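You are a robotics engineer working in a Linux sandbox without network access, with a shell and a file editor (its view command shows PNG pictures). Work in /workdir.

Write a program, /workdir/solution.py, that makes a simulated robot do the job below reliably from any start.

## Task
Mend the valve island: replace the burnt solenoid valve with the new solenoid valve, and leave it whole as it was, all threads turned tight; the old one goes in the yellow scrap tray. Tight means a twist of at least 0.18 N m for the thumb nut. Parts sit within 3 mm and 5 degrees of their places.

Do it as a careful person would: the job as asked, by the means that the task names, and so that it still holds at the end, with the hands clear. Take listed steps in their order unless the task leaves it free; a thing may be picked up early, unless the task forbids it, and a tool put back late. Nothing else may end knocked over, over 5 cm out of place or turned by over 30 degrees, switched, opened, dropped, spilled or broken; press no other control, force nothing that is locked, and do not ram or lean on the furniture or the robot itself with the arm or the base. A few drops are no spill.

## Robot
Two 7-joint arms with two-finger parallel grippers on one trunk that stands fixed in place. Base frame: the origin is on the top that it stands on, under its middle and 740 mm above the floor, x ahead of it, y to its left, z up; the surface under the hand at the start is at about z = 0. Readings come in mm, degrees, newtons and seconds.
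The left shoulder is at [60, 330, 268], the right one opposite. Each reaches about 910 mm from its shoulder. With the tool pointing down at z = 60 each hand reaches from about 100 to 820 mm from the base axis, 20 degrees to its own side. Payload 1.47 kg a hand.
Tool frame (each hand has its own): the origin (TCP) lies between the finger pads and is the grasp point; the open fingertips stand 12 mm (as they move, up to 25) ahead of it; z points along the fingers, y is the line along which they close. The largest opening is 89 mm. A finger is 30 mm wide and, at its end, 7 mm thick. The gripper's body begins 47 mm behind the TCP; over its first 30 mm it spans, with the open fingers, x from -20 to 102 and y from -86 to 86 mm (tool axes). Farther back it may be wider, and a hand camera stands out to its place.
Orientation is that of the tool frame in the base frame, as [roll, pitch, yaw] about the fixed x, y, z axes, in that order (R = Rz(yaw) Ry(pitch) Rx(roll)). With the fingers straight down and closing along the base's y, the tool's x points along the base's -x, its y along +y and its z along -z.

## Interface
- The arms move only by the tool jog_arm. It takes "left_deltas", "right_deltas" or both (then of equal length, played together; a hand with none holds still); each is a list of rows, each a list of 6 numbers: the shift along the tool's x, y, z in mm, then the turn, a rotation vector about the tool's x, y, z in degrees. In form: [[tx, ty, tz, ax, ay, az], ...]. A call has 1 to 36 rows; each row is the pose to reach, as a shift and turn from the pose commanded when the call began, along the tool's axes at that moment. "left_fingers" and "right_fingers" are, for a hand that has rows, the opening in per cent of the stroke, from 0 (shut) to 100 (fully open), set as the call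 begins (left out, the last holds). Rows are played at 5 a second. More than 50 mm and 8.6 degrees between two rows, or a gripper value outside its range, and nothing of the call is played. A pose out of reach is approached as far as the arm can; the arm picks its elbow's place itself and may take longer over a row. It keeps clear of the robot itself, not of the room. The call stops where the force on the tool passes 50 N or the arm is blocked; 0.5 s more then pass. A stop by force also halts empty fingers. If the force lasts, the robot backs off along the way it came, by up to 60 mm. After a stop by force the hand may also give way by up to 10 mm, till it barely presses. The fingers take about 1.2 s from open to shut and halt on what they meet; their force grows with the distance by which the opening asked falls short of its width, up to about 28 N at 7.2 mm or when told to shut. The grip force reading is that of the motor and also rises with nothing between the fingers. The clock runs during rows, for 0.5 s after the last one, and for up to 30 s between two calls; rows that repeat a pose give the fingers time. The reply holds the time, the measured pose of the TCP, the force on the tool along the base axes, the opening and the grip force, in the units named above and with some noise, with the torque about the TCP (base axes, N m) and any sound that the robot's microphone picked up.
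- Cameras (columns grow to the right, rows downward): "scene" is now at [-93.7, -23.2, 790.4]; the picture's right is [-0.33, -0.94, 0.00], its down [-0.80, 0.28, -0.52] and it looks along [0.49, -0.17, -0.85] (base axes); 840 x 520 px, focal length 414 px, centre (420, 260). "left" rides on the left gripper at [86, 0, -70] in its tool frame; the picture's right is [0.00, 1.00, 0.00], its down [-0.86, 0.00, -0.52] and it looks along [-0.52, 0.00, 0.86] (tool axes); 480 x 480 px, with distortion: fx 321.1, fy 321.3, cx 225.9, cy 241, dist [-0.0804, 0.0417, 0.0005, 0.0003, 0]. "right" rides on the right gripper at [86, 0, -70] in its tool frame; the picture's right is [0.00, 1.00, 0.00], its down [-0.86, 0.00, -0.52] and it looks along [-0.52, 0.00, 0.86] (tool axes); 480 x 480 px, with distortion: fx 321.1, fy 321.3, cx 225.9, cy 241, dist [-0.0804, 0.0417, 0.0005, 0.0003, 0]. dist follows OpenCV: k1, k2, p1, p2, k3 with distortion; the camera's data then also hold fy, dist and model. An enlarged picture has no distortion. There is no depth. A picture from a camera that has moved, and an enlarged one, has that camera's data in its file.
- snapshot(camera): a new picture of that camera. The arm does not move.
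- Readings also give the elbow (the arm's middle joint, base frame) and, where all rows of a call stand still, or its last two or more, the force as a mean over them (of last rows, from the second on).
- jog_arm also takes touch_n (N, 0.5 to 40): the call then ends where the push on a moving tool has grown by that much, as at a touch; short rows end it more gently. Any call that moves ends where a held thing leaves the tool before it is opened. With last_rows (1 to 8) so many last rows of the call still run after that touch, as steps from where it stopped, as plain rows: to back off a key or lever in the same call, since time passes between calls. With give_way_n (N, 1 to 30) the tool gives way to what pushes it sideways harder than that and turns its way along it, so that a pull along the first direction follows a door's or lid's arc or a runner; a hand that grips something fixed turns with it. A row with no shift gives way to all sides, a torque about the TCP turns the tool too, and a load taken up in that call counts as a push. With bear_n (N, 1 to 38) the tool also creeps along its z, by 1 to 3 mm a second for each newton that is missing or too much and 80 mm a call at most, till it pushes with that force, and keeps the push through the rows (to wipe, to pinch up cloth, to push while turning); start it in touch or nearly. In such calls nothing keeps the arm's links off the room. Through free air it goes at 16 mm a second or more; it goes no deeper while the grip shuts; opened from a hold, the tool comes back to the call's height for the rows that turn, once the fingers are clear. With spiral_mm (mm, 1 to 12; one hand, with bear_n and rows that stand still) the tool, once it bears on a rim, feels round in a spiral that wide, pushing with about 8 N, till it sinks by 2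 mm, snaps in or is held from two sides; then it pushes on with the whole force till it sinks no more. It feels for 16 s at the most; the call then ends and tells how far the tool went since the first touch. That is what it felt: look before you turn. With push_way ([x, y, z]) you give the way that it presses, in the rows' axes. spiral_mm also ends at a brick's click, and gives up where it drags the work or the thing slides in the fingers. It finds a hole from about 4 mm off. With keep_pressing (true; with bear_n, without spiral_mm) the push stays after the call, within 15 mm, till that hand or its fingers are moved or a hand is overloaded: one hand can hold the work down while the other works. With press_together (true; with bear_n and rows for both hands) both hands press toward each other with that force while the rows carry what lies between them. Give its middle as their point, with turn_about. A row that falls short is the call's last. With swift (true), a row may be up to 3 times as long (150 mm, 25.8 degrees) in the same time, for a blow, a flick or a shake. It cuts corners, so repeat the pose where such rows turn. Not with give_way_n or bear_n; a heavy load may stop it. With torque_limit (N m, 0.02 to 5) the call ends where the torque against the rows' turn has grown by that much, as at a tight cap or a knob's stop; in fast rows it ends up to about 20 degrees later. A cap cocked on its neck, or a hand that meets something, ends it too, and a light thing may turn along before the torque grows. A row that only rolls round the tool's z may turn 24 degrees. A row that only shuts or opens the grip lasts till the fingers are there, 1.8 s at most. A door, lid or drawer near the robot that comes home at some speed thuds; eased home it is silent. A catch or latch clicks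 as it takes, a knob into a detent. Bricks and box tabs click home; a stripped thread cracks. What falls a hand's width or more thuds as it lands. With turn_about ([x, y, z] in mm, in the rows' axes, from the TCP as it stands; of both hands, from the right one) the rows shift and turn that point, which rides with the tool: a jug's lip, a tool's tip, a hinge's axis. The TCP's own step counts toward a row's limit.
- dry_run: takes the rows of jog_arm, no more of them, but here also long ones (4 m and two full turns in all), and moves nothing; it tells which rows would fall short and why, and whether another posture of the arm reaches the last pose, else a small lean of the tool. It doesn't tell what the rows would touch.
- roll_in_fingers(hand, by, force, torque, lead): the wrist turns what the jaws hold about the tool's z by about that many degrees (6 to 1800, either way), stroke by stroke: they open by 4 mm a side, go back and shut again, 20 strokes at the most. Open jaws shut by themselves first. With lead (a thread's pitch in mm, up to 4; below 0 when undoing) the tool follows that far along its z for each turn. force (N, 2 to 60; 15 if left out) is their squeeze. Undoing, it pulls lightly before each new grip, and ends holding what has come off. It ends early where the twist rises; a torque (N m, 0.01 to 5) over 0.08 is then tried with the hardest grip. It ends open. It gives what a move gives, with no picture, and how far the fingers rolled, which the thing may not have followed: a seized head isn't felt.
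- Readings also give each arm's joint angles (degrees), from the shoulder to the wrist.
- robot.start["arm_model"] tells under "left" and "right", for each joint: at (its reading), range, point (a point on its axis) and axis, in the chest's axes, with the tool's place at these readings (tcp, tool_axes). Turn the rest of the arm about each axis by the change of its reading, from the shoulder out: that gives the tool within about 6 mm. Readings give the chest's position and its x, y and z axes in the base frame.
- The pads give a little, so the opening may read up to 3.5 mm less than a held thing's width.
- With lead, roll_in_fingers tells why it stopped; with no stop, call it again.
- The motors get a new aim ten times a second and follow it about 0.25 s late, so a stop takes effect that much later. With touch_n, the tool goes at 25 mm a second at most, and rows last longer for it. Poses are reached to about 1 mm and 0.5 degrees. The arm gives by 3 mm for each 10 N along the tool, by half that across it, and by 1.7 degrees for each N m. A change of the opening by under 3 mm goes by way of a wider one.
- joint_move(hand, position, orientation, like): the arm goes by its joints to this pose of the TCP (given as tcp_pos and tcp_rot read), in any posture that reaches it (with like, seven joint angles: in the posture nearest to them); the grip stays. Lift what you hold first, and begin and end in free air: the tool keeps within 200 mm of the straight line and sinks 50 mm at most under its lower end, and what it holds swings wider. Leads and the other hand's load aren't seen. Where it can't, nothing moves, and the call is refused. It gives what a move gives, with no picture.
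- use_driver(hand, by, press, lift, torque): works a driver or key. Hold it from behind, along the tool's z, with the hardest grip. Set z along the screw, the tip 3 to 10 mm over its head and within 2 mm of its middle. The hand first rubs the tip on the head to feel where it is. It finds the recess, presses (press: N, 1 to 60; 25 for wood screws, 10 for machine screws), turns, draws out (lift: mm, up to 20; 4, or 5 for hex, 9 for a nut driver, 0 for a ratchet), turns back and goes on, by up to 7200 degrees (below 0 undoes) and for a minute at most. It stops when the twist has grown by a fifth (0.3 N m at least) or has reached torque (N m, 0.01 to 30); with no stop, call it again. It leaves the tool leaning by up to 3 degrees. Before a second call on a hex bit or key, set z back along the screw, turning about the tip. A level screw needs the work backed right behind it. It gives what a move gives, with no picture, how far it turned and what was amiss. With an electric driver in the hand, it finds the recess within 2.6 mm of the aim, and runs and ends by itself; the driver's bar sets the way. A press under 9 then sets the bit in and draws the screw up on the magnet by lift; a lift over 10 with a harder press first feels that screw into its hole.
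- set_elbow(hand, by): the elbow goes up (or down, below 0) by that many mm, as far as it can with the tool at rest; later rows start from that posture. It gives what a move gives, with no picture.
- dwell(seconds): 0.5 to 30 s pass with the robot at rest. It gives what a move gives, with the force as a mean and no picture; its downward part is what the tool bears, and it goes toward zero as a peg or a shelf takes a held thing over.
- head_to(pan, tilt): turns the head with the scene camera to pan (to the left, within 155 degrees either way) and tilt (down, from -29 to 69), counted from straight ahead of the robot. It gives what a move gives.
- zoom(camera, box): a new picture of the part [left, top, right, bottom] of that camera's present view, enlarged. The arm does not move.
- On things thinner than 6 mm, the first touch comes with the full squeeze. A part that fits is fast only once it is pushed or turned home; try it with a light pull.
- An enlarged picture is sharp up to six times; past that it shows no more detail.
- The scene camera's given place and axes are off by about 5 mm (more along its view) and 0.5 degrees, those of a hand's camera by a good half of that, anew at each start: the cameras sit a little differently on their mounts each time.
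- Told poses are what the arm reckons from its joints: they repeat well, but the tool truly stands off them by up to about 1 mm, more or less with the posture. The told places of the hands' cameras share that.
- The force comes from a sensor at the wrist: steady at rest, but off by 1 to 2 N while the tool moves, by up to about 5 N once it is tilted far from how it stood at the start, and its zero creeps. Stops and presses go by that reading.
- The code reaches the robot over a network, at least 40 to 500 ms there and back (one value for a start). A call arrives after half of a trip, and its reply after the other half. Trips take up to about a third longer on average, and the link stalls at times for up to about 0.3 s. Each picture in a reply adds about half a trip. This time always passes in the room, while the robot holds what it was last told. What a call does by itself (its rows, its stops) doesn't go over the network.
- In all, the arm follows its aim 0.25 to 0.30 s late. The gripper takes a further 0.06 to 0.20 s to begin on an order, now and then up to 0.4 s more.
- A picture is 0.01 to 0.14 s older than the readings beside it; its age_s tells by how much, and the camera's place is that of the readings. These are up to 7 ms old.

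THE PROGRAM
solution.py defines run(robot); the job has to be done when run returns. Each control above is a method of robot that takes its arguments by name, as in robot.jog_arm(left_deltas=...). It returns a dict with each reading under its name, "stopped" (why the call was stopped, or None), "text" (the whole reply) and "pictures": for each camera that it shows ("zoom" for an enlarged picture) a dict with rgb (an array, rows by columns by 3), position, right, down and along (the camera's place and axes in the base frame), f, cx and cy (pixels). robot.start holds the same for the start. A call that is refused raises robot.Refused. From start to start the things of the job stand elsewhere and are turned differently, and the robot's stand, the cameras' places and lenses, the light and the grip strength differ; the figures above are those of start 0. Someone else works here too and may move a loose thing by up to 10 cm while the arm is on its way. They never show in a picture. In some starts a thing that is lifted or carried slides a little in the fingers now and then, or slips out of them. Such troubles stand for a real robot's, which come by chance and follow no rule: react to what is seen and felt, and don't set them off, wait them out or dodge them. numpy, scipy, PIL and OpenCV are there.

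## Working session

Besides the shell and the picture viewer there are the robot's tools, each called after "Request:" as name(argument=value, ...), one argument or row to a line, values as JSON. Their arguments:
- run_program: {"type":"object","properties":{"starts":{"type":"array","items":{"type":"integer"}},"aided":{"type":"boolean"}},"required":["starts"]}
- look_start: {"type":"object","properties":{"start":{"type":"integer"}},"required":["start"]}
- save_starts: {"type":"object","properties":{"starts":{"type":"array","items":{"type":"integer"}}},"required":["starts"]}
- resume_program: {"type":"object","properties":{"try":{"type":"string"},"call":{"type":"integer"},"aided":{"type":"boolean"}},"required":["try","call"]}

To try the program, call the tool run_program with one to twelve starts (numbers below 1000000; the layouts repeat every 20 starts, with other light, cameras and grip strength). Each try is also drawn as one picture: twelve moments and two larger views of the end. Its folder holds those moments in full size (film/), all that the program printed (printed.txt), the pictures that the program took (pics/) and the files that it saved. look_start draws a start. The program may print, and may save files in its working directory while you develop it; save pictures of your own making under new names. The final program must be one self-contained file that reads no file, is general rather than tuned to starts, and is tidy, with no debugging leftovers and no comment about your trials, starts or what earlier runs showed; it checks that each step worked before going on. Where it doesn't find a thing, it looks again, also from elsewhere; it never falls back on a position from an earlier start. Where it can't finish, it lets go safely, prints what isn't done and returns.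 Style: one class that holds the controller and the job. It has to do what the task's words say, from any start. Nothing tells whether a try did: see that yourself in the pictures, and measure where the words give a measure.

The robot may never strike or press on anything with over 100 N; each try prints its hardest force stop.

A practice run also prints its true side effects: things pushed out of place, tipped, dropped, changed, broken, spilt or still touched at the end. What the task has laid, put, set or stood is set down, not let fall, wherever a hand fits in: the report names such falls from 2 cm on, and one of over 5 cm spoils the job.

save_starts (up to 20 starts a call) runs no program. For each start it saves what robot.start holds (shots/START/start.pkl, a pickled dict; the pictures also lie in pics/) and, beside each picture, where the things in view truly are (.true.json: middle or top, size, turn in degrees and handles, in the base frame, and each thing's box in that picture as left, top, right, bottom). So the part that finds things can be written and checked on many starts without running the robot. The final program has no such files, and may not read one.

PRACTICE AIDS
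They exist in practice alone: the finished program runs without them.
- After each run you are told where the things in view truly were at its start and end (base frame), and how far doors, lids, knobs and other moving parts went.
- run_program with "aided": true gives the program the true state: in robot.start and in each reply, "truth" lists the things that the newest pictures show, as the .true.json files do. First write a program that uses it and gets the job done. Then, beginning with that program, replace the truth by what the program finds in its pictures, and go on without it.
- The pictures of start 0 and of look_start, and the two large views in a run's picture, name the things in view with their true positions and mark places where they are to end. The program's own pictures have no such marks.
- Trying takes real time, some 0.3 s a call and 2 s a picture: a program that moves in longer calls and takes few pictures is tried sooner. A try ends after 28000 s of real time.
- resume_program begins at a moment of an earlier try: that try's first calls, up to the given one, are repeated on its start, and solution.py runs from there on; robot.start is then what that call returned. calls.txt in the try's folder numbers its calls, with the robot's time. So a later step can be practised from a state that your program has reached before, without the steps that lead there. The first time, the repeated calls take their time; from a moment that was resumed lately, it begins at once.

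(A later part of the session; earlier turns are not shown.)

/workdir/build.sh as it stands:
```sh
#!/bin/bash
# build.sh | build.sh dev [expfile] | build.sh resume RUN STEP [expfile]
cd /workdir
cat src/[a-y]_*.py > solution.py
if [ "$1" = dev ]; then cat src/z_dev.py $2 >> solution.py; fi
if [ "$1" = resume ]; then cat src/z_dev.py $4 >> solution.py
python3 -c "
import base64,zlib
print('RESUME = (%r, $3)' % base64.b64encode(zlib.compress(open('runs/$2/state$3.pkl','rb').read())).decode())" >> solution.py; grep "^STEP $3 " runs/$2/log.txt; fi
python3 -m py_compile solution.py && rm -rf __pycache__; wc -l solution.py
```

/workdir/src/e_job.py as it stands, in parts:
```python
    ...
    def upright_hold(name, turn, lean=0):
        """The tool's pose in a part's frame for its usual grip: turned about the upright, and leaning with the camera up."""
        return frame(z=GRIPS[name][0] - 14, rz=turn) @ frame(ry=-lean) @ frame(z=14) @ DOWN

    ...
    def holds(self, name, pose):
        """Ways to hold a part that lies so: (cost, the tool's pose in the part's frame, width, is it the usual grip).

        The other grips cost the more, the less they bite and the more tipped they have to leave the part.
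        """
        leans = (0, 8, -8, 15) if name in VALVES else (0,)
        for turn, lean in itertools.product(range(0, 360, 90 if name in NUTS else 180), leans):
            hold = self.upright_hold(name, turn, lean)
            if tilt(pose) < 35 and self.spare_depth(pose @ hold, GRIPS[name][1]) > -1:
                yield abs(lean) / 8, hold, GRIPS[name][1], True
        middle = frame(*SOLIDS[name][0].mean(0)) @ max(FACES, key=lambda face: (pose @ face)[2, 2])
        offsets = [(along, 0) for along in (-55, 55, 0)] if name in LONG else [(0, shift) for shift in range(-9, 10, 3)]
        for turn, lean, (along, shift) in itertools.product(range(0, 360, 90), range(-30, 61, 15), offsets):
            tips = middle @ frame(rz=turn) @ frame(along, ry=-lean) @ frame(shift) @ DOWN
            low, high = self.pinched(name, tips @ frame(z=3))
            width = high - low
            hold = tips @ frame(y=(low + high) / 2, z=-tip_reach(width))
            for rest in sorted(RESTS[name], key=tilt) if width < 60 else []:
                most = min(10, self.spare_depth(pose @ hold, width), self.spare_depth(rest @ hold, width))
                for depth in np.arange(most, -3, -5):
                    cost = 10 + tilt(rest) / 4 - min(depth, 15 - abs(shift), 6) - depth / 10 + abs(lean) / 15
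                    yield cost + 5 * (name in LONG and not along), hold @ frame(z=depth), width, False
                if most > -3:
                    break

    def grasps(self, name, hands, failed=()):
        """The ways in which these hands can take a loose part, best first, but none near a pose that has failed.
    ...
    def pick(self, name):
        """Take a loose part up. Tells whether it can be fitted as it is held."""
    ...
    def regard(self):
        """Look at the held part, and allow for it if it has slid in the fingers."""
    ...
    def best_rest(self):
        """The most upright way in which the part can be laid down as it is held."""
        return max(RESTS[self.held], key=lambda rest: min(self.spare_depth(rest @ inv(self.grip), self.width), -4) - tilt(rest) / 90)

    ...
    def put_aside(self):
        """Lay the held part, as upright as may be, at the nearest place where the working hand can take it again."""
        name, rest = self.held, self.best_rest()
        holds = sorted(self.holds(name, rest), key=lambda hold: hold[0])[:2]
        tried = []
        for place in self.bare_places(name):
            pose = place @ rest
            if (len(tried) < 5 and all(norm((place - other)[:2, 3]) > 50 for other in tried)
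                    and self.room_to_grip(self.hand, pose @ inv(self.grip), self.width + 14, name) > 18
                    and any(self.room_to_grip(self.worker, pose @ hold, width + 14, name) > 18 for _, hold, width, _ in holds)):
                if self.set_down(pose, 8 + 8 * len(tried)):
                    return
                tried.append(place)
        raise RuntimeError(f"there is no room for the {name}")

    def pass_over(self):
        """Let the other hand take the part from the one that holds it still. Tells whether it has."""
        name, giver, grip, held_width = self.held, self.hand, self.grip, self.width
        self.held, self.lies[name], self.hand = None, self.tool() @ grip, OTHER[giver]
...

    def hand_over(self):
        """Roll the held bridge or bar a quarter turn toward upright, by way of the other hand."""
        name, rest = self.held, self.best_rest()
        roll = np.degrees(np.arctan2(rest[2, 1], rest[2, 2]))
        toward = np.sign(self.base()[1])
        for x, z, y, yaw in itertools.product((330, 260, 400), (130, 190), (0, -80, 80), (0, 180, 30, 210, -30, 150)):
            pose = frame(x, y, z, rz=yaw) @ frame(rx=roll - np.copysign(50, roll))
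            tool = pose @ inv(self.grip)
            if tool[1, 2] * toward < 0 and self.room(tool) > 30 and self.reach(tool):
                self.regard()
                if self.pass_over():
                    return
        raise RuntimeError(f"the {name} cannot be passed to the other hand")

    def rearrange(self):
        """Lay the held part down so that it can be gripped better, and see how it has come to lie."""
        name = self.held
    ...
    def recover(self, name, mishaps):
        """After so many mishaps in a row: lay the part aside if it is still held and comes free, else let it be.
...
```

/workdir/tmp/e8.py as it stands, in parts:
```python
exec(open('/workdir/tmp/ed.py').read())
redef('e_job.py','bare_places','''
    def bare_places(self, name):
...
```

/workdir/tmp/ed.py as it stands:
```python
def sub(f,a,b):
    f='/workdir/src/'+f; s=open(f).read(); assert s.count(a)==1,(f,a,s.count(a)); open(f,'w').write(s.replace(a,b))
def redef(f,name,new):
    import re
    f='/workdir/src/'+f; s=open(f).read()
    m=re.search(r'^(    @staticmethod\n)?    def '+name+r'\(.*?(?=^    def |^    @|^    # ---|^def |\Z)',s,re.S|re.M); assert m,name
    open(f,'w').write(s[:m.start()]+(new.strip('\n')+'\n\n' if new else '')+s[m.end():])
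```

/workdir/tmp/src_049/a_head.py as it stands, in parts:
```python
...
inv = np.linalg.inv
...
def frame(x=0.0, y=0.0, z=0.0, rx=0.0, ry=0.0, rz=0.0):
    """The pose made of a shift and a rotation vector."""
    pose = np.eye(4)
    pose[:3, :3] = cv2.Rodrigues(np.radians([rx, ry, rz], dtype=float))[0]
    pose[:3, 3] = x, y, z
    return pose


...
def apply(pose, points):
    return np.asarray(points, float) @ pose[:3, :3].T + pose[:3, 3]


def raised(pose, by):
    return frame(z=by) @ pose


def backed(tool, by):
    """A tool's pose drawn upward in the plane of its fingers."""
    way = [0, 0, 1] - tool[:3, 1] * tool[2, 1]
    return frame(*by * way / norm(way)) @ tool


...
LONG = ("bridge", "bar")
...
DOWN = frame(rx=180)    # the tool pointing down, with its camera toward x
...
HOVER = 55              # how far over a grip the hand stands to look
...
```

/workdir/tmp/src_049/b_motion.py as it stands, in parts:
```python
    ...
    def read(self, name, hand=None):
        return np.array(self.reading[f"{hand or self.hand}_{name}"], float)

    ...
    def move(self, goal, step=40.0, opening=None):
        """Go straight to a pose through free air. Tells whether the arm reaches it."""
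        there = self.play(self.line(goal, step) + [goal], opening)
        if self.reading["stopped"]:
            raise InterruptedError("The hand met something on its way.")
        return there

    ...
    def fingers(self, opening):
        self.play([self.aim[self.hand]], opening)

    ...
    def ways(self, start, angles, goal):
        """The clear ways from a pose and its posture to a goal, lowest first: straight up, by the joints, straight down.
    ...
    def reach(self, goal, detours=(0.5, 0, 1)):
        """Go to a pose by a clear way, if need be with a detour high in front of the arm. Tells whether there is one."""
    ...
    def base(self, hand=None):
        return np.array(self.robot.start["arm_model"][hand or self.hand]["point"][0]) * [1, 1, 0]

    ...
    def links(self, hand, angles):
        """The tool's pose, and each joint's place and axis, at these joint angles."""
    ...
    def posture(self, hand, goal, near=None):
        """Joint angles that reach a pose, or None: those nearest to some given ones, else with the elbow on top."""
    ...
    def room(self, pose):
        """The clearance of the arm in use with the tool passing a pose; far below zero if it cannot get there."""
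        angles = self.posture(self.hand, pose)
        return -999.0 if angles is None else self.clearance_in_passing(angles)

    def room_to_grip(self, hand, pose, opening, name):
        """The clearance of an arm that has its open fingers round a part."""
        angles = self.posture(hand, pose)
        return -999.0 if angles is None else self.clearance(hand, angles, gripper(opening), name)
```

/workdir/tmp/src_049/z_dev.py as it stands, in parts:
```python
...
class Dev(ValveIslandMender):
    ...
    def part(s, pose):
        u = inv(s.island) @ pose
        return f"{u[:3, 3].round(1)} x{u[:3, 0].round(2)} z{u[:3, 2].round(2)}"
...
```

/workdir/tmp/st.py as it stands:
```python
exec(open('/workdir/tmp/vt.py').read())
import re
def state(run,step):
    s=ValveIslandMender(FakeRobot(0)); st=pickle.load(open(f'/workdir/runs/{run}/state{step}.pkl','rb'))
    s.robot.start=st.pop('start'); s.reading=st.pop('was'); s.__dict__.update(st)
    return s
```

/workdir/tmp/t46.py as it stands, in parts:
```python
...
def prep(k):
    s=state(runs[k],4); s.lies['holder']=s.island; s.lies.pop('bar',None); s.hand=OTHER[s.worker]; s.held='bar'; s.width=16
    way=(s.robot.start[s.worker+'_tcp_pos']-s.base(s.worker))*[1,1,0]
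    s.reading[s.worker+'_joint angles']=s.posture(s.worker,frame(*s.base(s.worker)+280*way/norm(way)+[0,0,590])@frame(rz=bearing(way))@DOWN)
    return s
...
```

```bash
cd /workdir && cat > tmp/e9.py <<'EOF'
exec(open('/workdir/tmp/ed.py').read())
redef('e_job.py','hand_over','''
    def hand_over(self):
        """Pass the held bridge or bar to the other hand, which rolls it a quarter turn toward upright if it is not so."""
        name, rest = self.held, self.best_rest()
        roll = np.degrees(np.arctan2(rest[2, 1], rest[2, 2]))
        yaws = np.array([0, 180, 30, 210, -30, 150]) + 90 * (abs(roll) < 45)
        for x, z, y, yaw in itertools.product((330, 260, 400), (130, 190), (0, -80, 80), yaws):
            pose = frame(x, y, z, rz=yaw) @ frame(rx=roll - np.clip(roll, -50, 50))
            tool = pose @ inv(self.grip)
            from_own_side = (apply(tool, [0, 0, -100])[1] - y) * self.base()[1] > 0
            if from_own_side and self.room(tool) > 30 and self.reach(tool):
                self.regard()
                if self.pass_over():
                    return
        raise RuntimeError(f"the {name} cannot be passed to the other hand")
''')
sub('e_job.py','''                tried.append(place)
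        raise RuntimeError(f"there is no room for the {name}")
''','''                tried.append(place)
        if name not in LONG or self.hand == self.worker:
            raise RuntimeError(f"there is no room for the {name}")
        self.hand_over()
        self.put_aside()
''')
EOF
python3 tmp/e9.py && ./build.sh && cat > tmp/t47.py <<'EOF'
exec(open('/workdir/tmp/t46.py').read().split("def one")[0])
import time
def one(k):
    s=prep(k); out=[]; name='bar'; giver=s.hand; parked=s.reading[s.worker+'_joint angles']
    for grip in (inv(frame(55,0,2)@frame(z=25)@DOWN), inv(frame(-55,0,2)@frame(z=25)@DOWN), inv(s.upright_hold('bar',0))):
        s.grip=grip; s.hand=giver; s.held=name; s.reading[giver+'_opening']=14; roll=0; n=0; res=None
        yaws = np.array([0, 180, 30, 210, -30, 150]) + 90
        for x, z, y, yaw in itertools.product((330, 260, 400), (130, 190), (0, -80, 80), yaws):
            pose = frame(x, y, z, rz=yaw); tool=pose@inv(grip)
            if (apply(tool, [0, 0, -100])[1] - y) * s.base()[1] > 0 and s.room(tool)>30:
                n+=1
                s.reading[giver+'_joint angles']=s.posture(giver,tool); s.lies[name]=pose; s.held=None; s.hand=s.worker
                for _,hold,w,_,_ in itertools.islice(s.grasps(name,[s.worker]),3):
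                    if any(s.ways(s.links(s.worker,parked)[0],parked,backed(pose@hold,HOVER))):
                        res=(n,x,y,z,int(yaw),hold[:3,3].round().tolist(),hold[:3,2].round(2).tolist()); break
                del s.lies[name]; s.held=name; s.hand=giver
                if res or n>12: break
        out.append(res or n)
    return k,s.worker,out
if __name__=='__main__':
    from multiprocessing import Pool
    for r in Pool(2).imap(one,sorted(runs),1): print(r,flush=True)
EOF
time python3 tmp/t47.py
```

```text
1532 solution.py
(0, 'right', [(1, 330, 0, 130, 90, [-62.0, 0.0, 30.0], [0.26, 0.0, -0.97]), 13, 11])
(1, 'right', [(1, 330, -80, 130, 90, [-62.0, 0.0, 30.0], [0.26, 0.0, -0.97]), 13, 8])
(2, 'right', [(1, 330, -80, 130, 90, [-62.0, 0.0, 30.0], [0.26, 0.0, -0.97]), 13, 8])
(3, 'right', [(1, 330, 0, 130, 90, [-62.0, 0.0, 30.0], [0.26, 0.0, -0.97]), 13, 12])
(4, 'right', [(1, 330, -80, 130, 90, [-62.0, 0.0, 30.0], [0.26, 0.0, -0.97]), 13, 8])
(6, 'right', [(1, 330, 0, 130, 90, [-62.0, 0.0, 30.0], [0.26, 0.0, -0.97]), 13, 12])
(7, 'right', [(1, 330, 0, 130, 90, [-62.0, 0.0, 30.0], [0.26, 0.0, -0.97]), 13, 13])
(8, 'right', [(1, 330, 0, 130, 90, [-62.0, 0.0, 30.0], [0.26, 0.0, -0.97]), 13, 11])
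(9, 'right', [(1, 330, -80, 130, 90, [-62.0, 0.0, 30.0], [0.26, 0.0, -0.97]), 13, 8])
(10, 'right', [(1, 330, -80, 130, 90, [-62.0, 0.0, 30.0], [0.26, 0.0, -0.97]), 13, 7])
(11, 'right', [(1, 330, -80, 130, 90, [-62.0, 0.0, 30.0], [0.26, 0.0, -0.97]), 13, 8])
(12, 'left', [(1, 330, 0, 130, 270, [-62.0, 0.0, 30.0], [0.26, 0.0, -0.97]), 13, 6])
(13, 'right', [(1, 330, 0, 130, 90, [-62.0, 0.0, 30.0], [0.26, 0.0, -0.97]), 13, 11])
(14, 'right', [(1, 330, 0, 130, 90, [-62.0, 0.0, 30.0], [0.26, 0.0, -0.97]), 13, 11])
(15, 'right', [(1, 330, 0, 130, 90, [-62.0, 0.0, 30.0], [0.26, 0.0, -0.97]), 13, 10])
(16, 'right', [(1, 330, 0, 130, 90, [-62.0, 0.0, 30.0], [0.26, 0.0, -0.97]), 13, 13])
(17, 'right', [(1, 330, 0, 130, 90, [-62.0, 0.0, 30.0], [0.26, 0.0, -0.97]), 13, 13])
(18, 'right', [(1, 330, 0, 130, 90, [-62.0, 0.0, 30.0], [0.26, 0.0, -0.97]), 13, 11])
(19, 'right', [(1, 330, 0, 130, 90, [-62.0, 0.0, 30.0], [0.26, 0.0, -0.97]), 13, 13])
real	0m37.650s
user	1m10.523s
sys	0m0.233s
```

```bash
cd /workdir && cat > tmp/t48.py <<'EOF'
exec(open('/workdir/tmp/t46.py').read().split("def one")[0])
s=prep(0); name='bar'; giver=s.hand; parked=s.reading[s.worker+'_joint angles']
for grip in (inv(frame(55,0,2)@frame(z=25)@DOWN), inv(frame(-55,0,2)@frame(z=25)@DOWN), inv(s.upright_hold('bar',0))):
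    print('grip')
    s.grip=grip; s.hand=giver; s.held=name; s.reading[giver+'_opening']=14
    for x, z, y, yaw in itertools.product((330,), (130,), (0,), range(0,360,30)):
        pose = frame(x, y, z, rz=yaw); tool=pose@inv(grip)
        if s.room(tool)>30:
            s.reading[giver+'_joint angles']=s.posture(giver,tool); s.lies[name]=pose; s.held=None; s.hand=s.worker
            res=[(round(s.room_to_grip(s.worker,pose@h,w+10,name)),h[:3,3].round().tolist(),h[:3,0].round(2).tolist()) for c,h,w,u in s.holds(name,pose)]
            print(yaw,(apply(tool, [0, 0, -100])[1] - y) * s.base(giver)[1] > 0,sorted(res,reverse=True)[0])
            del s.lies[name]; s.held=name; s.hand=giver
EOF
python3 tmp/t48.py; sed -i 's|for grip in (inv(frame(55,0,2)@frame(z=25)@DOWN), .*|for grip in (inv(frame(-55,0,2)@frame(z=25)@DOWN), inv(s.upright_hold("bar",0))):|' tmp/t46.py; time python3 tmp/t46.py
```

```text
grip
0 True (26, [-62.0, 0.0, 30.0], [-0.97, 0.0, -0.26])
90 True (40, [-62.0, 0.0, 30.0], [-0.97, 0.0, -0.26])
180 False (9, [-62.0, 0.0, 30.0], [-0.97, 0.0, -0.26])
270 False (-61, [0.0, 0.0, 34.0], [1.0, 0.0, 0.0])
300 False (-67, [-62.0, 0.0, 30.0], [0.97, 0.0, 0.26])
330 False (-30, [-62.0, 0.0, 30.0], [0.97, 0.0, 0.26])
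grip
0 True (-1, [62.0, 0.0, 30.0], [0.97, 0.0, -0.26])
180 False (-1, [62.0, 0.0, 30.0], [0.97, 0.0, -0.26])
270 True (-1, [62.0, 0.0, 30.0], [0.97, 0.0, -0.26])
300 True (-1, [62.0, 0.0, 30.0], [0.97, 0.0, -0.26])
330 True (-1, [62.0, 0.0, 30.0], [0.97, 0.0, -0.26])
grip
0 True (-14, [-62.0, 0.0, 30.0], [-0.97, 0.0, -0.26])
90 True (-14, [-62.0, 0.0, 30.0], [-0.97, 0.0, -0.26])
180 False (-28, [-62.0, 0.0, 30.0], [-0.97, 0.0, -0.26])
270 False (-43, [62.0, 0.0, 30.0], [0.97, 0.0, -0.26])
300 True (-43, [62.0, 0.0, 30.0], [0.97, 0.0, -0.26])
330 True (-43, [62.0, 0.0, 30.0], [0.97, 0.0, -0.26])
(0, '045_start500', 'right', [{0: 5, 135: 3}, {135: 1}])
(1, '046_start501', 'right', [{0: 6, 45: 5, 135: 2}, {45: 4}])
(2, '046_start502', 'right', [{0: 6, 135: 2}, {135: 1}])
(3, '045_start503', 'right', [{0: 22, 90: 4, 45: 2, 135: 10}, {0: 11, 90: 10, 45: 4, 135: 3}])
(4, '046_start504', 'right', [{0: 7, 45: 3, 135: 2}, {0: 1, 45: 4}])
(6, '046_start506', 'right', [{0: 17, 90: 5, 45: 6, 135: 9}, {0: 6, 90: 10, 45: 10, 135: 3}])
(7, '045_start507', 'right', [{0: 144, 90: 126, 45: 26, 135: 322}, {0: 165, 90: 167, 45: 64, 135: 314}])
(8, '046_start508', 'right', [{0: 9}, {0: 5, 135: 1}])
(9, '046_start509', 'right', [{0: 4}, {}])
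(10, '046_start510', 'right', [{0: 7, 135: 3}, {0: 1}])
(11, '046_start511', 'right', [{0: 5}, {135: 1}])
(12, '045_start512', 'left', [{}, {}])
(13, '032_start113', 'right', [{0: 6, 45: 3}, {0: 12, 45: 1}])
(14, '041_start174', 'right', [{0: 7, 45: 3, 135: 2}, {0: 1, 45: 2}])
(15, '033_start135', 'right', [{0: 10, 45: 3, 135: 3}, {45: 2}])
(16, '034_start156', 'right', [{0: 31, 45: 12, 135: 16}, {0: 16, 45: 12, 135: 8}])
(17, '043_start317', 'right', [{0: 28, 90: 6, 45: 17, 135: 8}, {0: 15, 90: 6, 45: 22, 135: 5}])
(18, '036_start178', 'right', [{0: 13, 135: 1}, {0: 5}])
(19, '032_start119', 'right', [{0: 12, 45: 4, 135: 2}, {0: 2, 45: 5}])
real	1m21.749s
user	2m34.610s
sys	0m0.135s
```

```bash
cd /workdir && cat > tmp/e10.py <<'EOF'
exec(open('/workdir/tmp/ed.py').read())
sub('e_job.py','''        offsets = [(along, 0) for along in (-55, 55, 0)] if name in LONG else [(0, shift) for shift in range(-9, 10, 3)]
''','''        offsets = [(x, 0) for x in (-55, 55, 0, -72, 72)] if name in LONG else [(0, x) for x in range(-9, 10, 3)]
''')
sub('e_job.py','''yield cost + 5 * (name in LONG and not along), hold''','''yield cost + 5 * (name in LONG and abs(along) != 55), hold''')
EOF
python3 tmp/e10.py && ./build.sh && time python3 tmp/t47.py
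```

```text
1532 solution.py
(0, 'right', [(1, 330, 0, 130, 90, [-72.0, 0.0, 27.0], [0.0, 0.0, -1.0]), (1, 330, 0, 130, 270, [79.0, 0.0, 30.0], [-0.26, -0.0, -0.97]), 11])
(1, 'right', [(1, 330, -80, 130, 90, [-72.0, 0.0, 27.0], [0.0, 0.0, -1.0]), (1, 330, 0, 130, 300, [79.0, 0.0, 30.0], [-0.26, -0.0, -0.97]), 8])
(2, 'right', [(1, 330, -80, 130, 90, [-72.0, 0.0, 27.0], [0.0, 0.0, -1.0]), (1, 330, 0, 130, 300, [79.0, 0.0, 30.0], [-0.26, -0.0, -0.97]), 8])
(3, 'right', [(1, 330, 0, 130, 90, [-72.0, 0.0, 27.0], [0.0, 0.0, -1.0]), (1, 330, 0, 130, 270, [79.0, 0.0, 30.0], [-0.26, -0.0, -0.97]), 12])
(4, 'right', [(1, 330, -80, 130, 90, [-72.0, 0.0, 27.0], [0.0, 0.0, -1.0]), (1, 330, 0, 130, 300, [79.0, 0.0, 30.0], [-0.26, -0.0, -0.97]), 8])
(6, 'right', [(1, 330, 0, 130, 90, [-72.0, 0.0, 27.0], [0.0, 0.0, -1.0]), (1, 330, 0, 130, 270, [79.0, 0.0, 30.0], [-0.26, -0.0, -0.97]), 12])
(7, 'right', [(1, 330, 0, 130, 90, [-72.0, 0.0, 27.0], [0.0, 0.0, -1.0]), (1, 330, 0, 130, 270, [79.0, 0.0, 30.0], [-0.26, -0.0, -0.97]), 13])
(8, 'right', [(1, 330, 0, 130, 90, [-72.0, 0.0, 27.0], [0.0, 0.0, -1.0]), (1, 330, 0, 130, 270, [79.0, 0.0, 30.0], [-0.26, -0.0, -0.97]), 11])
(9, 'right', [(1, 330, -80, 130, 90, [-72.0, 0.0, 27.0], [0.0, 0.0, -1.0]), (1, 330, 0, 130, 300, [79.0, 0.0, 30.0], [-0.26, -0.0, -0.97]), 8])
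(10, 'right', [(1, 330, -80, 130, 90, [-72.0, 0.0, 27.0], [0.0, 0.0, -1.0]), (1, 330, 0, 130, 300, [79.0, 0.0, 30.0], [-0.26, -0.0, -0.97]), 7])
(11, 'right', [(1, 330, -80, 130, 90, [-72.0, 0.0, 27.0], [0.0, 0.0, -1.0]), (1, 330, 0, 130, 300, [79.0, 0.0, 30.0], [-0.26, -0.0, -0.97]), 8])
(12, 'left', [(1, 330, 0, 130, 270, [-72.0, 0.0, 27.0], [0.0, 0.0, -1.0]), (1, 330, 0, 130, 90, [79.0, 0.0, 30.0], [-0.26, -0.0, -0.97]), 6])
(13, 'right', [(1, 330, 0, 130, 90, [-72.0, 0.0, 27.0], [0.0, 0.0, -1.0]), (1, 330, 0, 130, 270, [79.0, 0.0, 30.0], [-0.26, -0.0, -0.97]), 11])
(14, 'right', [(1, 330, 0, 130, 90, [-72.0, 0.0, 27.0], [0.0, 0.0, -1.0]), (1, 330, 0, 130, 270, [79.0, 0.0, 30.0], [-0.26, -0.0, -0.97]), 11])
(15, 'right', [(1, 330, 0, 130, 90, [-72.0, 0.0, 27.0], [0.0, 0.0, -1.0]), (1, 330, 0, 130, 270, [79.0, 0.0, 30.0], [-0.26, -0.0, -0.97]), 10])
(16, 'right', [(1, 330, 0, 130, 90, [-72.0, 0.0, 27.0], [0.0, 0.0, -1.0]), (1, 330, 0, 130, 270, [79.0, 0.0, 30.0], [-0.26, -0.0, -0.97]), 13])
(17, 'right', [(1, 330, 0, 130, 90, [-72.0, 0.0, 27.0], [0.0, 0.0, -1.0]), (1, 330, 0, 130, 270, [79.0, 0.0, 30.0], [-0.26, -0.0, -0.97]), 13])
(18, 'right', [(1, 330, 0, 130, 90, [-72.0, 0.0, 27.0], [0.0, 0.0, -1.0]), (1, 330, 0, 130, 270, [79.0, 0.0, 30.0], [-0.26, -0.0, -0.97]), 11])
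(19, 'right', [(1, 330, 0, 130, 90, [-72.0, 0.0, 27.0], [0.0, 0.0, -1.0]), (1, 330, 0, 130, 270, [79.0, 0.0, 30.0], [-0.26, -0.0, -0.97]), 13])
real	0m34.248s
user	1m4.115s
sys	0m0.141s
```

```bash
cd /workdir && cat > tmp/x_topple.py <<'EOF'


DevBase = Dev
class Dev(DevBase):
    """practice only: tips the long parts over, and hides the far hand's places, to exercise the hand-back"""
    def topple(s, name):
        rng = np.random.default_rng([7, len(name), int(abs(s.mount["scene"][0, 3]) * 100)])
        pose = s.lies[name]
        s.pick(name)
        for sense in rng.permutation([1, -1]):
            tool = raised(pose @ frame(rx=72 * sense), 42) @ inv(s.grip)
            if s.room(raised(tool, 40)) > 13 and s.reach(raised(tool, 40)):
                s.move(tool)
                break
        s.held = None; s.lies[name] = pose
        s.log.write(f"     DROP {name} at {s.part(s.tool() @ s.grip)}\n")
        s.fingers(60)
        s.move(s.aim[s.hand] @ frame(z=-50))
        s.move(raised(s.aim[s.hand], 60))
        s.recover(name, 1)
    def bare_places(s, name):
        return iter(()) if name in LONG and s.hand != s.worker else super().bare_places(name)
    def carry(s, name, deliver):
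        if name in LONG and deliver != s.put_aside:
            s.topple(name)
        return super().carry(name, deliver)
    def steps(s):
        steps = super().steps()
        return [steps[i] for i in (0, 1, 2, 3, 4, 8, 11)]
EOF
./build.sh dev tmp/x_topple.py; cat tmp/rec.sh
```

```text
1694 solution.py
#!/bin/bash
# digest of recoveries
for R in "$@"; do echo "== $R"; awk '/^STEP/{on=0; st=$2} /DROP|recover/{if(!on) print "-- step " st; on=1} on' runs/$R/log.txt | grep -E "^--|DROP|FOUND|grasp |FAILED|SLID|REFUSED|stops so far.*STOP|pass_over/close_on/fingers|ident3" | sed -E 's/\[ +/[/g; s/  +/ /g; s/ d\[[^]]*\] at \[[^]]*\] x\[[^]]*\] z\[[^]]*\]//; s/ y\[[^]]*\]//; s/ x\[[^]]*\]//' | cut -c1-${W:-130}; done
```

Request:
run_program(
  starts=[500,509,512,503],
  aided=true,
)

```text
start 500: the program ran to its end; ended at 451 s after 222 calls; force stops 0; side effects: none; picture: runs/050_start500/film.png
truly, at the start (base frame, mm): clamp bar middle [310.0, -143.0, 69.0], turned -45.0 degrees; solenoid valve middle [273.0, -89.0, 50.0], turned -45.0 degrees; solenoid valve middle [296.0, -112.0, 50.0], turned -45.0 degrees; solenoid valve middle [318.0, -134.0, 50.0], turned -45.0 degrees; new solenoid valve middle [271.0, 51.0, 25.0], turned -10.0 degrees; solenoid valve middle [363.0, -180.0, 50.0], turned -45.0 degrees; thumb nut middle [231.0, -64.0, 72.0], turned -45.0 degrees; thumb nut middle [389.0, -222.0, 72.0], turned -45.0 degrees; contact bridge middle [330.0, -122.0, 78.0], turned -45.0 degrees; burnt solenoid valve middle [341.0, -157.0, 50.0], turned -45.0 degrees; yellow scrap tray top [537.0, -340.0, 4.0], turned -45.0 degrees; leaflet middle [485.0, 79.0, 133.0], turned -44.0 degrees; scrap tray middle [537.0, -340.0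, 15.0], turned -45.0 degrees; valve holder middle [134.0, 64.0, 8.0], turned -45.0 degrees
truly, at the end (base frame, mm): clamp bar middle [310.0, -142.0, 69.0], turned -45.0 degrees; solenoid valve middle [273.0, -89.0, 50.0], turned -45.0 degrees; solenoid valve middle [296.0, -112.0, 50.0], turned -45.0 degrees; solenoid valve middle [318.0, -134.0, 50.0], turned -45.0 degrees; new solenoid valve middle [271.0, 51.0, 25.0], turned -10.0 degrees; solenoid valve middle [363.0, -180.0, 50.0], turned -45.0 degrees; thumb nut middle [175.0, -9.0, 8.0], turned -87.0 degrees; thumb nut middle [444.0, -277.0, 8.0], turned -160.0 degrees; contact bridge middle [330.0, -123.0, 78.0], turned -45.0 degrees; burnt solenoid valve middle [341.0, -157.0, 50.0], turned -45.0 degrees; yellow scrap tray top [537.0, -340.0, 4.0], turned -45.0 degrees; leaflet middle [485.0, 79.0, 133.0], turned -44.0 degrees; valve holder middle [134.0, 64.0, 8.0], turned -45.0 degrees; scrap tray middle [537.0, -340.0, 15.0], turned -45.0 degrees

start 509: the program ran to its end; ended at 502 s after 224 calls; force stops 0; side effects: none; picture: runs/050_start509/film.png
truly, at the start (base frame, mm): clamp bar middle [274.0, -108.0, 69.0], turned -45.0 degrees; solenoid valve middle [238.0, -54.0, 50.0], turned -45.0 degrees; solenoid valve middle [260.0, -76.0, 50.0], turned -45.0 degrees; solenoid valve middle [283.0, -99.0, 50.0], turned -45.0 degrees; new solenoid valve middle [35.0, 177.0, 25.0], turned 70.0 degrees; solenoid valve middle [328.0, -144.0, 50.0], turned -45.0 degrees; thumb nut middle [195.0, -28.0, 72.0], turned -45.0 degrees; thumb nut middle [354.0, -187.0, 72.0], turned -45.0 degrees; contact bridge middle [295.0, -87.0, 78.0], turned -45.0 degrees;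 burnt solenoid valve middle [305.0, -122.0, 50.0], turned -45.0 degrees; yellow scrap tray top [502.0, -304.0, 4.0], turned -45.0 degrees; leaflet middle [468.0, 69.0, 133.0], turned -41.0 degrees; scrap tray middle [502.0, -304.0, 15.0], turned -45.0 degrees
truly, at the end (base frame, mm): clamp bar middle [275.0, -107.0, 69.0], turned -45.0 degrees; solenoid valve middle [238.0, -54.0, 50.0], turned -45.0 degrees; solenoid valve middle [260.0, -76.0, 50.0], turned -45.0 degrees; solenoid valve middle [283.0, -99.0, 50.0], turned -45.0 degrees; new solenoid valve middle [35.0, 177.0, 25.0], turned 70.0 degrees; solenoid valve middle [328.0, -144.0, 50.0], turned -45.0 degrees; thumb nut middle [155.0, 42.0, 8.0], turned -110.0 degrees; thumb nut middle [408.0, -242.0, 8.0], turned 116.0 degrees; contact bridge middle [295.0, -87.0, 78.0], turned -45.0 degrees; burnt solenoid valve middle [305.0, -122.0, 50.0], turned -45.0 degrees; yellow scrap tray top [502.0, -304.0, 4.0], turned -45.0 degrees; leaflet middle [468.0, 69.0, 133.0], turned -41.0 degrees; valve holder middle [99.0, 99.0, 8.0], turned -45.0 degrees; scrap tray middle [502.0, -304.0, 15.0], turned -45.0 degrees

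start 512: the program ran to its end; ended at 736 s after 454 calls; force stops 0; side effects: none; picture: runs/050_start512/film.png
truly, at the start (base frame, mm): clamp bar middle [317.0, 150.0, 69.0], turned -135.0 degrees; solenoid valve middle [370.0, 187.0, 50.0], turned -135.0 degrees; solenoid valve middle [348.0, 164.0, 50.0], turned -135.0 degrees; solenoid valve middle [325.0, 142.0, 50.0], turned -135.0 degrees; new solenoid valve middle [420.0, 329.0, 25.0], turned -49.0 degrees; solenoid valve middle [280.0, 96.0, 50.0], turned -135.0 degrees; thumb nut middle [396.0, 229.0, 72.0], turned -135.0 degrees; thumb nut middle [238.0, 71.0, 72.0], turned -135.0 degrees; contact bridge middle [337.0, 130.0, 78.0], turned -135.0 degrees; burnt solenoid valve middle [303.0, 119.0, 50.0], turned -135.0 degrees; yellow scrap tray top [120.0, -78.0, 4.0], turned -135.0 degrees; leaflet middle [564.0, 69.0, 133.0], turned -123.0 degrees; valve holder middle [523.0, 325.0, 8.0], turned -135.0 degrees
truly, at the end (base frame, mm): clamp bar middle [422.0, 60.0, 8.0], turned -133.0 degrees; solenoid valve middle [370.0, 187.0, 50.0], turned -135.0 degrees; solenoid valve middle [348.0, 164.0, 50.0], turned -135.0 degrees; solenoid valve middle [325.0, 142.0, 50.0], turned -135.0 degrees; new solenoid valve middle [434.0, 320.0, 10.0], turned -15.0 degrees; solenoid valve middle [280.0, 96.0, 50.0], turned -135.0 degrees; thumb nut middle [480.0, 255.0, 8.0], turned -160.0 degrees; thumb nut middle [175.0, 23.0, 8.0], turned 25.0 degrees; contact bridge middle [308.0, 300.0, 10.0], turned -135.0 degrees; burnt solenoid valve middle [303.0, 119.0, 50.0], turned -135.0 degrees; yellow scrap tray top [120.0, -78.0, 4.0], turned -135.0 degrees; leaflet middle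 [564.0, 69.0, 133.0], turned -123.0 degrees; valve holder middle [523.0, 325.0, 8.0], turned -135.0 degrees; scrap tray middle [120.0, -78.0, 15.0], turned -135.0 degrees
Stopped: the bar cannot be passed to the other hand. Not done: lay the clamp bar on; plug the contact bridge on.
the bar cannot be passed to the other hand

start 503: the program ran to its end; ended at 703 s after 324 calls; force stops 0; side effects: none; picture: runs/050_start503/film.png
truly, at the start (base frame, mm): clamp bar middle [345.0, -108.0, 69.0], turned -45.0 degrees; solenoid valve middle [308.0, -54.0, 50.0], turned -45.0 degrees; solenoid valve middle [331.0, -76.0, 50.0], turned -45.0 degrees; solenoid valve middle [354.0, -99.0, 50.0], turned -45.0 degrees; new solenoid valve middle [266.0, -138.0, 25.0], turned -43.0 degrees; solenoid valve middle [399.0, -144.0, 50.0], turned -45.0 degrees; thumb nut middle [266.0, -28.0, 72.0], turned -45.0 degrees; thumb nut middle [424.0, -187.0, 72.0], turned -45.0 degrees; contact bridge middle [366.0, -87.0, 78.0], turned -45.0 degrees; burnt solenoid valve middle [376.0, -122.0, 50.0], turned -45.0 degrees; yellow scrap tray top [573.0, -304.0, 4.0], turned -45.0 degrees; leaflet middle [593.0, 10.0, 133.0], turned -43.0 degrees; scrap tray middle [573.0, -304.0, 15.0], turned -45.0 degrees; valve holder middle [170.0, 99.0, 8.0], turned -45.0 degrees
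truly, at the end (base frame, mm): clamp bar middle [345.0, -106.0, 69.0], turned -45.0 degrees; solenoid valve middle [308.0, -54.0, 50.0], turned -45.0 degrees; solenoid valve middle [331.0, -76.0, 50.0], turned -45.0 degrees; solenoid valve middle [354.0, -99.0, 50.0], turned -45.0 degrees; new solenoid valve middle [266.0, -138.0, 25.0], turned -43.0 degrees; solenoid valve middle [399.0, -144.0, 50.0], turned -45.0 degrees; thumb nut middle [204.0, 21.0, 8.0], turned -86.0 degrees; thumb nut middle [479.0, -242.0, 8.0], turned 160.0 degrees; contact bridge middle [366.0, -87.0, 78.0], turned -45.0 degrees; burnt solenoid valve middle [376.0, -122.0, 50.0], turned -45.0 degrees; yellow scrap tray top [585.0, -296.0, 4.0], turned -51.0 degrees; leaflet middle [593.0, 10.0, 133.0], turned -43.0 degrees; valve holder middle [170.0, 99.0, 8.0], turned -45.0 degrees; scrap tray middle [585.0, -296.0, 15.0], turned -51.0 degrees
The bar has slid far in the fingers.
```

```bash
cd /workdir && W=170 tmp/rec.sh 050_start500 050_start509 050_start503 050_start512 | cut -c1-170
```

```text
== 050_start500
-- step 8
 DROP bar at [150. -149.1 41.6] z[0. -0.95 0.31]
 ident3 bar 0.73 err[0.2 0.3 -0. ] truetilt0
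 FOUND bar [150.3 -155.3 0. ] z[0. 0. 1.]
 grasp bar right hold[0. 0. 34.5] z[0. -0. -1.] w12 gap22 fit True
-- step 11
 DROP bridge at [49.7 -89.9 25. ] z[0. 0. 1.]
 ident3 bridge 0.97 err[-0. 0.2 0.1] truetilt0
 FOUND bridge [50.4 -89.5 0. ] z[0. 0. 1.]
 grasp bridge right hold[0. 0. 38.5] z[0. -0. -1.] w20 gap22 fit True
== 050_start509
-- step 8
 DROP bar at [209.1 -150.7 41.5] z[0. -0.95 0.31]
 ident3 bar 0.85 err[-0.4 0.7 0. ] truetilt0
 FOUND bar [209.2 -162.5 0. ] z[0. 0. 1.]
 grasp bar right hold[0. 0. 34.5] z[0. -0. -1.] w12 gap22 fit True
-- step 11
 DROP bridge at [99.4 -89.9 25.4] z[0. 0. 1.]
 ident3 bridge 0.96 err[-0.1 0.4 0.1] truetilt0
 FOUND bridge [99.2 -89.3 -0. ] z[0. 0. 1.]
 grasp bridge right hold[0. 0. 38.5] z[0. -0. -1.] w20 gap22 fit True
== 050_start503
-- step 8
 DROP bar at [99.1 -170.1 270.3] z[0. -0.95 0.31]
 ident3 bar 0.85 err[-1. -0.4 1. ] truetilt97
 FOUND bar [63. -269.3 8. ] z[-0.75 -0.66 0. ]
 grasp bar right hold[68. 22.5 3. ] z[-0.5 -0.87 0. ] w6 gap22 fit False
 regard bar SLID [-0.02 0. -1.03 0. -0.61 0. ]
#173 t369 rearrange/hand_over/pass_over/close_on/fingers l {'fingers': 0} [-38.1 94.3 151.1] h14.8 t40.1 F[-0.7 2.3 0. ] Tz0.0 op16.0 
 regard bar SLID [-8.53 -0. 1.63 0. 2.19 -0. ]
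#183 t390 rearrange/put_aside/hand_over/pass_over/close_on/fingers r {'fingers': 0} [-41.8 20.9 150.2] h-44.8 t2.3 F[0.4 0. 0.1] Tz0.0 op16.0 
 ident3 bar 0.75 err[0.1 0.8 0. ] truetilt0
 FOUND bar [-226. 111.8 0. ] z[0. 0. 1.]
 grasp bar right hold[0. 0. 34.5] z[0. -0. -1.] w12 gap22 fit True
-- step 11
 DROP bridge at [140. -100.4 219.8] z[0. -0.95 0.31]
 ident3 bridge 0.81 err[0.3 0. 0.1] truetilt180
 FOUND bridge [135. -73.8 28.2] z[0. -0. -1.]
 grasp bridge right hold[55. -0. 1.5] z[0. 0. 1.] w20 gap22 fit False
#270 t568 rearrange/hand_over/pass_over/close_on/fingers l {'fingers': 0} [-45.8 104.6 133. ] h24.9 t42.2 F[-0.4 1.1 0.1] Tz-0.18 op17.9 
#283 t596 rearrange/put_aside/hand_over/pass_over/close_on/fingers r {'fingers': 0} [-84.6 114.9 216.6] h15.3 t40.1 F[1.3 -1.3 0.2] Tz0.12 op20.0 
 ident3 bridge 0.91 err[0.2 -0.2 0.1] truetilt0
 FOUND bridge [-208.9 110.9 -0. ] z[0. 0. 1.]
 grasp bridge right hold[0. 0. 38.5] z[0. -0. -1.] w20 gap22 fit True
== 050_start512
-- step 8
 DROP bar at [-171. -189. 41.8] z[-0. 0.95 0.31]
 ident3 bar 0.72 err[0.3 0.5 1. ] truetilt97
 FOUND bar [-170.4 -164.5 8. ] z[-0.05 1. 0. ]
 ident3 bridge 0.71 err[-0.3 -0.1 -0. ] truetilt90
 FOUND bridge [-100.2 -126.4 10. ] z[0.01 1. 0. ]
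 grasp bar left hold[55. -18.3 3. ] z[0. 1. -0.] w6 gap22 fit False
 regard bar SLID [-5.66 0. -0.47 0. 6.38 -0. ]
#180 t402 rearrange/hand_over/pass_over/close_on/fingers r {'fingers': 0} [98.4 137.4 146.8] h160.3 t40.0 F[0.5 1.1 -0.3] Tz0.22 op16.0 
 regard bar SLID [1.89 0. -0.36 0. -0.26 -0. ]
FAILED RuntimeError('the bar cannot be passed to the other hand') go:1639 <lambda>:1514 carry:1691 carry:1331 rearrange:1296 put_aside:1256 hand_over:1289
```

```bash
cd /workdir && grep -n "" runs/050_start512/log.txt | awk -F: '$0 ~ /#1(6[5-9]|7[0-9]|8[0-9]|9[0-9]) |#20[0-6] /{p=1} p' | head -75 | cut -d: -f2- | sed -E 's/\[ +/[/g; s/  +/ /g' | cut -c1-210
```

```text
#165 topple/recover/search/examine/look left [82, 1, 358, 277]
 ident3 bridge 0.71 d[0.1 0. -0. 0. 0.2 -0. ] at [-100.2 -126.4 10. ] x[1. -0.01 0. ] z[0.01 1. 0. ] err[-0.3 -0.1 -0. ] truetilt90
 FOUND bridge [-100.2 -126.4 10. ] x[1. -0.01 0. ] z[0.01 1. 0. ]
 cpu 14.5
#166 t377 pick/approach/reach/swing l [-115.6 -158.8 80.5] h2.8 t0.1 F[-0.6 -0.4 0. ] Tz0.0 op88.3 
 grasp bar left hold[55. -18.3 3. ] z[0. 1. -0.] y[0. -0. -1.] w6 gap22 fit False
#167 pick/verify/muted/look left [8, 55, 433, 480]
 verify bar left d[2.3 0. -0.1 -0. 0. -0. ] at [-168.1 -164.5 8. ] x[1. 0.05 0. ] z[-0.05 1. 0. ] err[2.6 0.5 1. ]
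#168 t379 pick/close_on/move l {'fingers': 31.78} [-112.9 -158.7 81.1] h2.8 t0.2 F[-0.7 -0.3 0. ] Tz0.0 op28.4 
#169 t382 pick/close_on/feel l {'touch_n': 6} [-113.1 -158.7 26.2] h2.8 t0.2 F[-0.7 -0.4 0.4] Tz0.0 op28.4 
#170 t384 pick/close_on/fingers l {'fingers': 0} [-113.4 -158.6 26.4] h2.8 t0.2 F[-0.6 -0.6 0.2] Tz-0.07 op6.0 
#171 pick/close_on/note_held/look left [11, 60, 431, 480]
 pose bar 0.63 d[-0.6 -0.8 -0.3 0. -0. -0.1] at [-168.7 -164.7 8.8] x[1. 0.05 0. ] z[-0.05 1. -0. ] err[2. 0.2 0.8] truetilt90
#172 t385 pick/move l [-113.1 -158.9 51.8] h2.8 t0.2 F[-0.6 -0.4 -1.7] Tz0.0 op6.0 held[-1. 0. 0.] tilt90 
#173 t387 rearrange/hand_over/reach/move l [-112.8 -158.8 160.1] h2.8 t0.1 F[-0.6 -0.2 -1.9] Tz0.0 op6.0 held[-2. -0. -0.] tilt90 
#174 t390 rearrange/hand_over/reach/swing l [147.3 89.2 160.3] h-15.1 t49.9 F[-2.4 -0.4 -2.6] Tz-0.32 op6.0 held[-3. 0. -0.] tilt40 
#175 t392 rearrange/hand_over/reach/move l [146.2 89.6 144.1] h-15.0 t49.9 F[-2.3 -0.3 -2.5] Tz-0.3 op6.0 held[-2. -0. -0.] tilt40 
#176 rearrange/hand_over/regard/look left [11, 60, 431, 480]
 pose bar 0.62 d[-1.2 0.1 -0. 0. -0. -1. ] at [94.4 115.6 130.6] x[0.96 -0.27 0.01] z[0.17 0.62 0.76] err[0.2 -0.8 0. ] truetilt40
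 pose bar 0.72 d[-3.4 5.6 -0. -0. -0. -6.4] at [93.4 120.2 127.1] x[0.94 -0.34 0.07] z[0.17 0.62 0.76] err[-0.8 3.7 -3.5] truetilt40
 regard bar SLID [-5.66 0. -0.47 0. 6.38 -0. ]
#177 t395 rearrange/hand_over/pass_over/reach/swing r [112.7 169.8 188.9] h159.8 t40.2 F[0.1 -0.1 -0.3] Tz-0.01 op88.8 
#178 t397 rearrange/hand_over/pass_over/close_on/move r {'fingers': 47.33} [112.7 169.3 188.8] h159.9 t40.1 F[0.1 -0.2 -0.1] Tz-0.02 op42.4 
#179 t400 rearrange/hand_over/pass_over/close_on/feel r {'touch_n': 6} [98.5 136.9 147. ] h159.9 t40.1 F[0.4 -0.1 0.2] Tz-0.03 op42.4 
#180 t402 rearrange/hand_over/pass_over/close_on/fingers r {'fingers': 0} [98.4 137.4 146.8] h160.3 t40.0 F[0.5 1.1 -0.3] Tz0.22 op16.0 
#181 rearrange/hand_over/pass_over/close_on/note_held/look right [0, 0, 480, 480]
 pose bar 0.65 d[1.5 3.4 3.6 -0. 0.6 -0. ] at [97.2 124.9 127.1] x[0.94 -0.34 0.05] z[0.18 0.62 0.77] err[1.1 6.3 0.6] truetilt40
#182 t404 rearrange/hand_over/pass_over/release/fingers l {'fingers': 36.22} [146.9 89.5 144.3] h-14.7 t50.0 F[-2.2 -0.5 -0.5] Tz-0.3 op32.1 
#183 t405 rearrange/hand_over/pass_over/release/move l [135.3 49. 179.3] h-15.0 t50.1 F[-2.1 -0.6 -0.8] Tz-0.28 op32.1 
#184 t407 rearrange/hand_over/pass_over/use/park/travel/reach/move l [135.6 48.3 260.3] h-15.1 t50.0 F[-2.1 -0.7 -0.7] Tz-0.28 op32.1 
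#185 t410 rearrange/hand_over/pass_over/use/park/travel/reach/swing l [-176.6 -150.2 590.4] h145.6 t0.1 F[-0.4 -0.4 0.3] Tz0.01 op32.1 
#186 t412 rearrange/put_aside/hand_over/reach/move r [98.8 136.8 200.3] h159.9 t40.1 F[0.4 -0.6 -2.2] Tz-0.06 op16.0 held[-3. -1. 1.] tilt40 
#187 t416 rearrange/put_aside/hand_over/reach/swing r [97.6 115.8 199.6] h44.8 t0.1 F[0.1 0.1 -1.9] Tz0.01 op16.0 held[-2. 1. -0.] tilt0 
#188 t417 rearrange/put_aside/hand_over/reach/move r [97.1 115.9 156.8] h44.8 t0.1 F[-0.3 -0.1 -1.8] Tz0.0 op16.0 held[-2. 1. 0.] tilt0 
#189 rearrange/put_aside/hand_over/regard/look right [0, 0, 480, 480]
 pose bar 0.61 d[-0.5 3.2 -0.3 -0. -0.3 -0. ] at [98.4 112.7 133.4] x[-0.71 -0.7 -0. ] z[-0. -0. 1.] err[2.4 -0.7 3.4] truetilt0
 pose bar 0.69 d[-3.6 3.6 1.7 0. 0. -0. ] at [100.9 114.6 135.5] x[-0.71 -0.7 -0.01] z[-0.01 -0.01 1. ] err[4.8 1.1 5.5] truetilt0
 regard bar still
#190 t420 rearrange/put_aside/hand_over/pass_over/use/park/travel/reach/swing l [-176.6 -149.9 590.2] h145.5 t0.1 F[-0.7 -0.4 0.2] Tz0.01 op32.1 
#191 t421 rearrange/put_aside/hand_over/reach/swing r [153.7 172.8 156.4] h44.8 t0.1 F[-0.1 -0. -2. ] Tz-0.01 op16.0 held[-2. 0. -0.] tilt0 
#192 rearrange/put_aside/hand_over/regard/look right [0, 0, 480, 480]
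 pose bar 0.57 d[-0.3 3.1 -0.5 -0. -0.4 -0. ] at [154.8 169.5 132.9] x[-0.71 -0.7 -0. ] z[-0. -0. 1.] err[3.6 -0.5 2.9] truetilt0
 pose bar 0.69 d[-0.6 3.6 -0.3 -0. -0.3 -0. ] at [155.3 169.4 133.1] x[-0.71 -0.7 -0. ] z[-0. -0. 1.] err[4.2 -0.6 3.1] truetilt0
 regard bar still
#193 t425 rearrange/put_aside/hand_over/pass_over/use/park/travel/reach/swing l [-176.6 -149.9 590.2] h145.5 t0.1 F[-0.6 -0.4 0. ] Tz0.01 op32.1 
#194 t426 rearrange/put_aside/hand_over/reach/swing r [153.8 172.4 156.8] h74.7 t0.1 F[-0.1 -0.1 -2. ] Tz0.01 op16.0 held[-3. 0. -1.] tilt0 
#195 rearrange/put_aside/hand_over/regard/look right [0, 0, 480, 480]
 pose bar 0.55 d[-0.2 3.3 -0.5 -0. -0.4 -0. ] at [156.5 169.9 133.3] x[-0.26 -0.96 -0. ] z[-0. -0. 1.] err[3.3 0.7 3.3] truetilt0
 pose bar 0.74 d[2.3 3.8 -2.3 -0. -0.9 -0. ] at [156.4 167.4 131.4] x[-0.26 -0.96 0. ] z[0. 0. 1.] err[3.1 -1.8 1.4] truetilt0
 regard bar still
#196 t428 rearrange/put_aside/hand_over/pass_over/use/park/travel/reach/swing l [-176.6 -149.9 590.2] h145.5 t0.1 F[-0.6 -0.4 0.1] Tz0.01 op32.1 
#197 t430 rearrange/put_aside/hand_over/reach/swing r [40.2 58.9 156.2] h74.8 t0.1 F[0.2 -0.1 -2. ] Tz0.01 op16.0 held[-3. 0. -0.] tilt0 
#198 rearrange/put_aside/hand_over/regard/look right [0, 0, 480, 480]
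 pose bar 0.51 d[-0.1 3.2 -0.2 -0. -0.2 0. ] at [42.8 56.4 133. ] x[-0.26 -0.97 -0.01] z[-0. -0.01 1. ] err[2.6 0.2 3. ] truetilt0
 pose bar 0.72 d[-1.8 3.7 0.4 -0. -0.3 -0. ] at [43.8 57.9 133.6] x[-0.26 -0.97 -0.01] z[-0. -0.01 1. ] err[3.6 1.7 3.6] truetilt0
 regard bar SLID [1.89 0. -0.36 0. -0.26 -0. ]
#199 t432 rearrange/put_aside/hand_over/pass_over/use/park/travel/reach/swing l [-176.6 -149.9 590.2] h145.5 t0.1 F[-0.5 -0.4 0.3] Tz0.01 op32.1 
#200 t436 rearrange/put_aside/hand_over/reach/swing r [40.4 60.2 155.9] h-105.2 t0.2 F[-0.3 -0. -2. ] Tz0.01 op16.0 held[-2. -0. -0.] tilt0 
#201 rearrange/put_aside/hand_over/regard/look right [0, 0, 480, 480]
 pose bar 0.56 d[-0.5 3.3 0.4 0. 0.1 -0. ] at [37.2 60.6 133.7] x[0.26 0.97 -0.01] z[0. 0.01 1. ] err[-4.4 -1. 3.7] truetilt0
 pose bar 0.70 d[-0.4 3.8 0.4 0. 0.1 -0. ] at [36.7 60.8 133.7] x[0.26 0.97 -0.01] z[0. 0.01 1. ] err[-4.9 -0.8 3.7] truetilt0
 regard bar still
#202 t438 rearrange/put_aside/hand_over/pass_over/use/park/travel/reach/swing l [-176.6 -149.9 590.2] h145.5 t0.1 F[-0.4 -0.4 0.2] Tz0.0 op32.1 
#203 t440 rearrange/put_aside/hand_over/reach/swing r [41.3 59.5 155.9] h-164.8 t0.1 F[-0.6 -0.1 -1.7] Tz0.01 op16.0 held[-4. -0. 1.] tilt0 
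#204 rearrange/put_aside/hand_over/regard/look right [0, 0, 480, 480]
 pose bar 0.65 d[0.1 3.3 0. 0. -0. -0. ] at [40.6 62.7 133.3] x[0.96 0.26 -0.01] z[0. 0. 1.] err[-3.1 3.1 3.3] truetilt0
 pose bar 0.75 d[0.5 3.9 -0.3 -0. -0.2 -0. ] at [40.8 63.4 132.9] x[0.96 0.26 -0. ] z[0. 0. 1.] err[-2.8 3.8 2.9] truetilt0
 regard bar still
#205 t442 rearrange/put_aside/hand_over/pass_over/use/park/travel/reach/swing l [-176.6 -149.9 590.2] h145.5 t0.1 F[-0.4 -0.2 0. ] Tz0.0 op32.1 
#206 t443 rearrange/put_aside/hand_over/reach/swing r [97.4 116.9 216.3] h-135.1 t0.4 F[-0.4 -0.3 -2.1] Tz-0.01 op16.0 held[-3. -0. 0.] tilt0 
#207 rearrange/put_aside/hand_over/regard/look right [0, 0, 480, 480]
 pose bar 0.59 d[-0.1 3.2 0.1 0. 0.1 0. ] at [95.2 119.1 193.8] x[0.71 0.71 -0.01] z[0. 0.01 1. ] err[-3.6 1.5 3.8] truetilt0
 pose bar 0.74 d[0.2 3.8 -0.1 -0. -0. 0. ] at [95. 119.7 193.5] x[0.71 0.71 -0.01] z[0. 0.01 1. ] err[-3.8 2.2 3.5] truetilt0
 regard bar still
#208 t445 rearrange/put_aside/hand_over/pass_over/use/park/travel/reach/swing l [-176.6 -149.9 590.2] h145.5 t0.1 F[-0.4 -0.5 -0.1] Tz0.0 op32.1 
```

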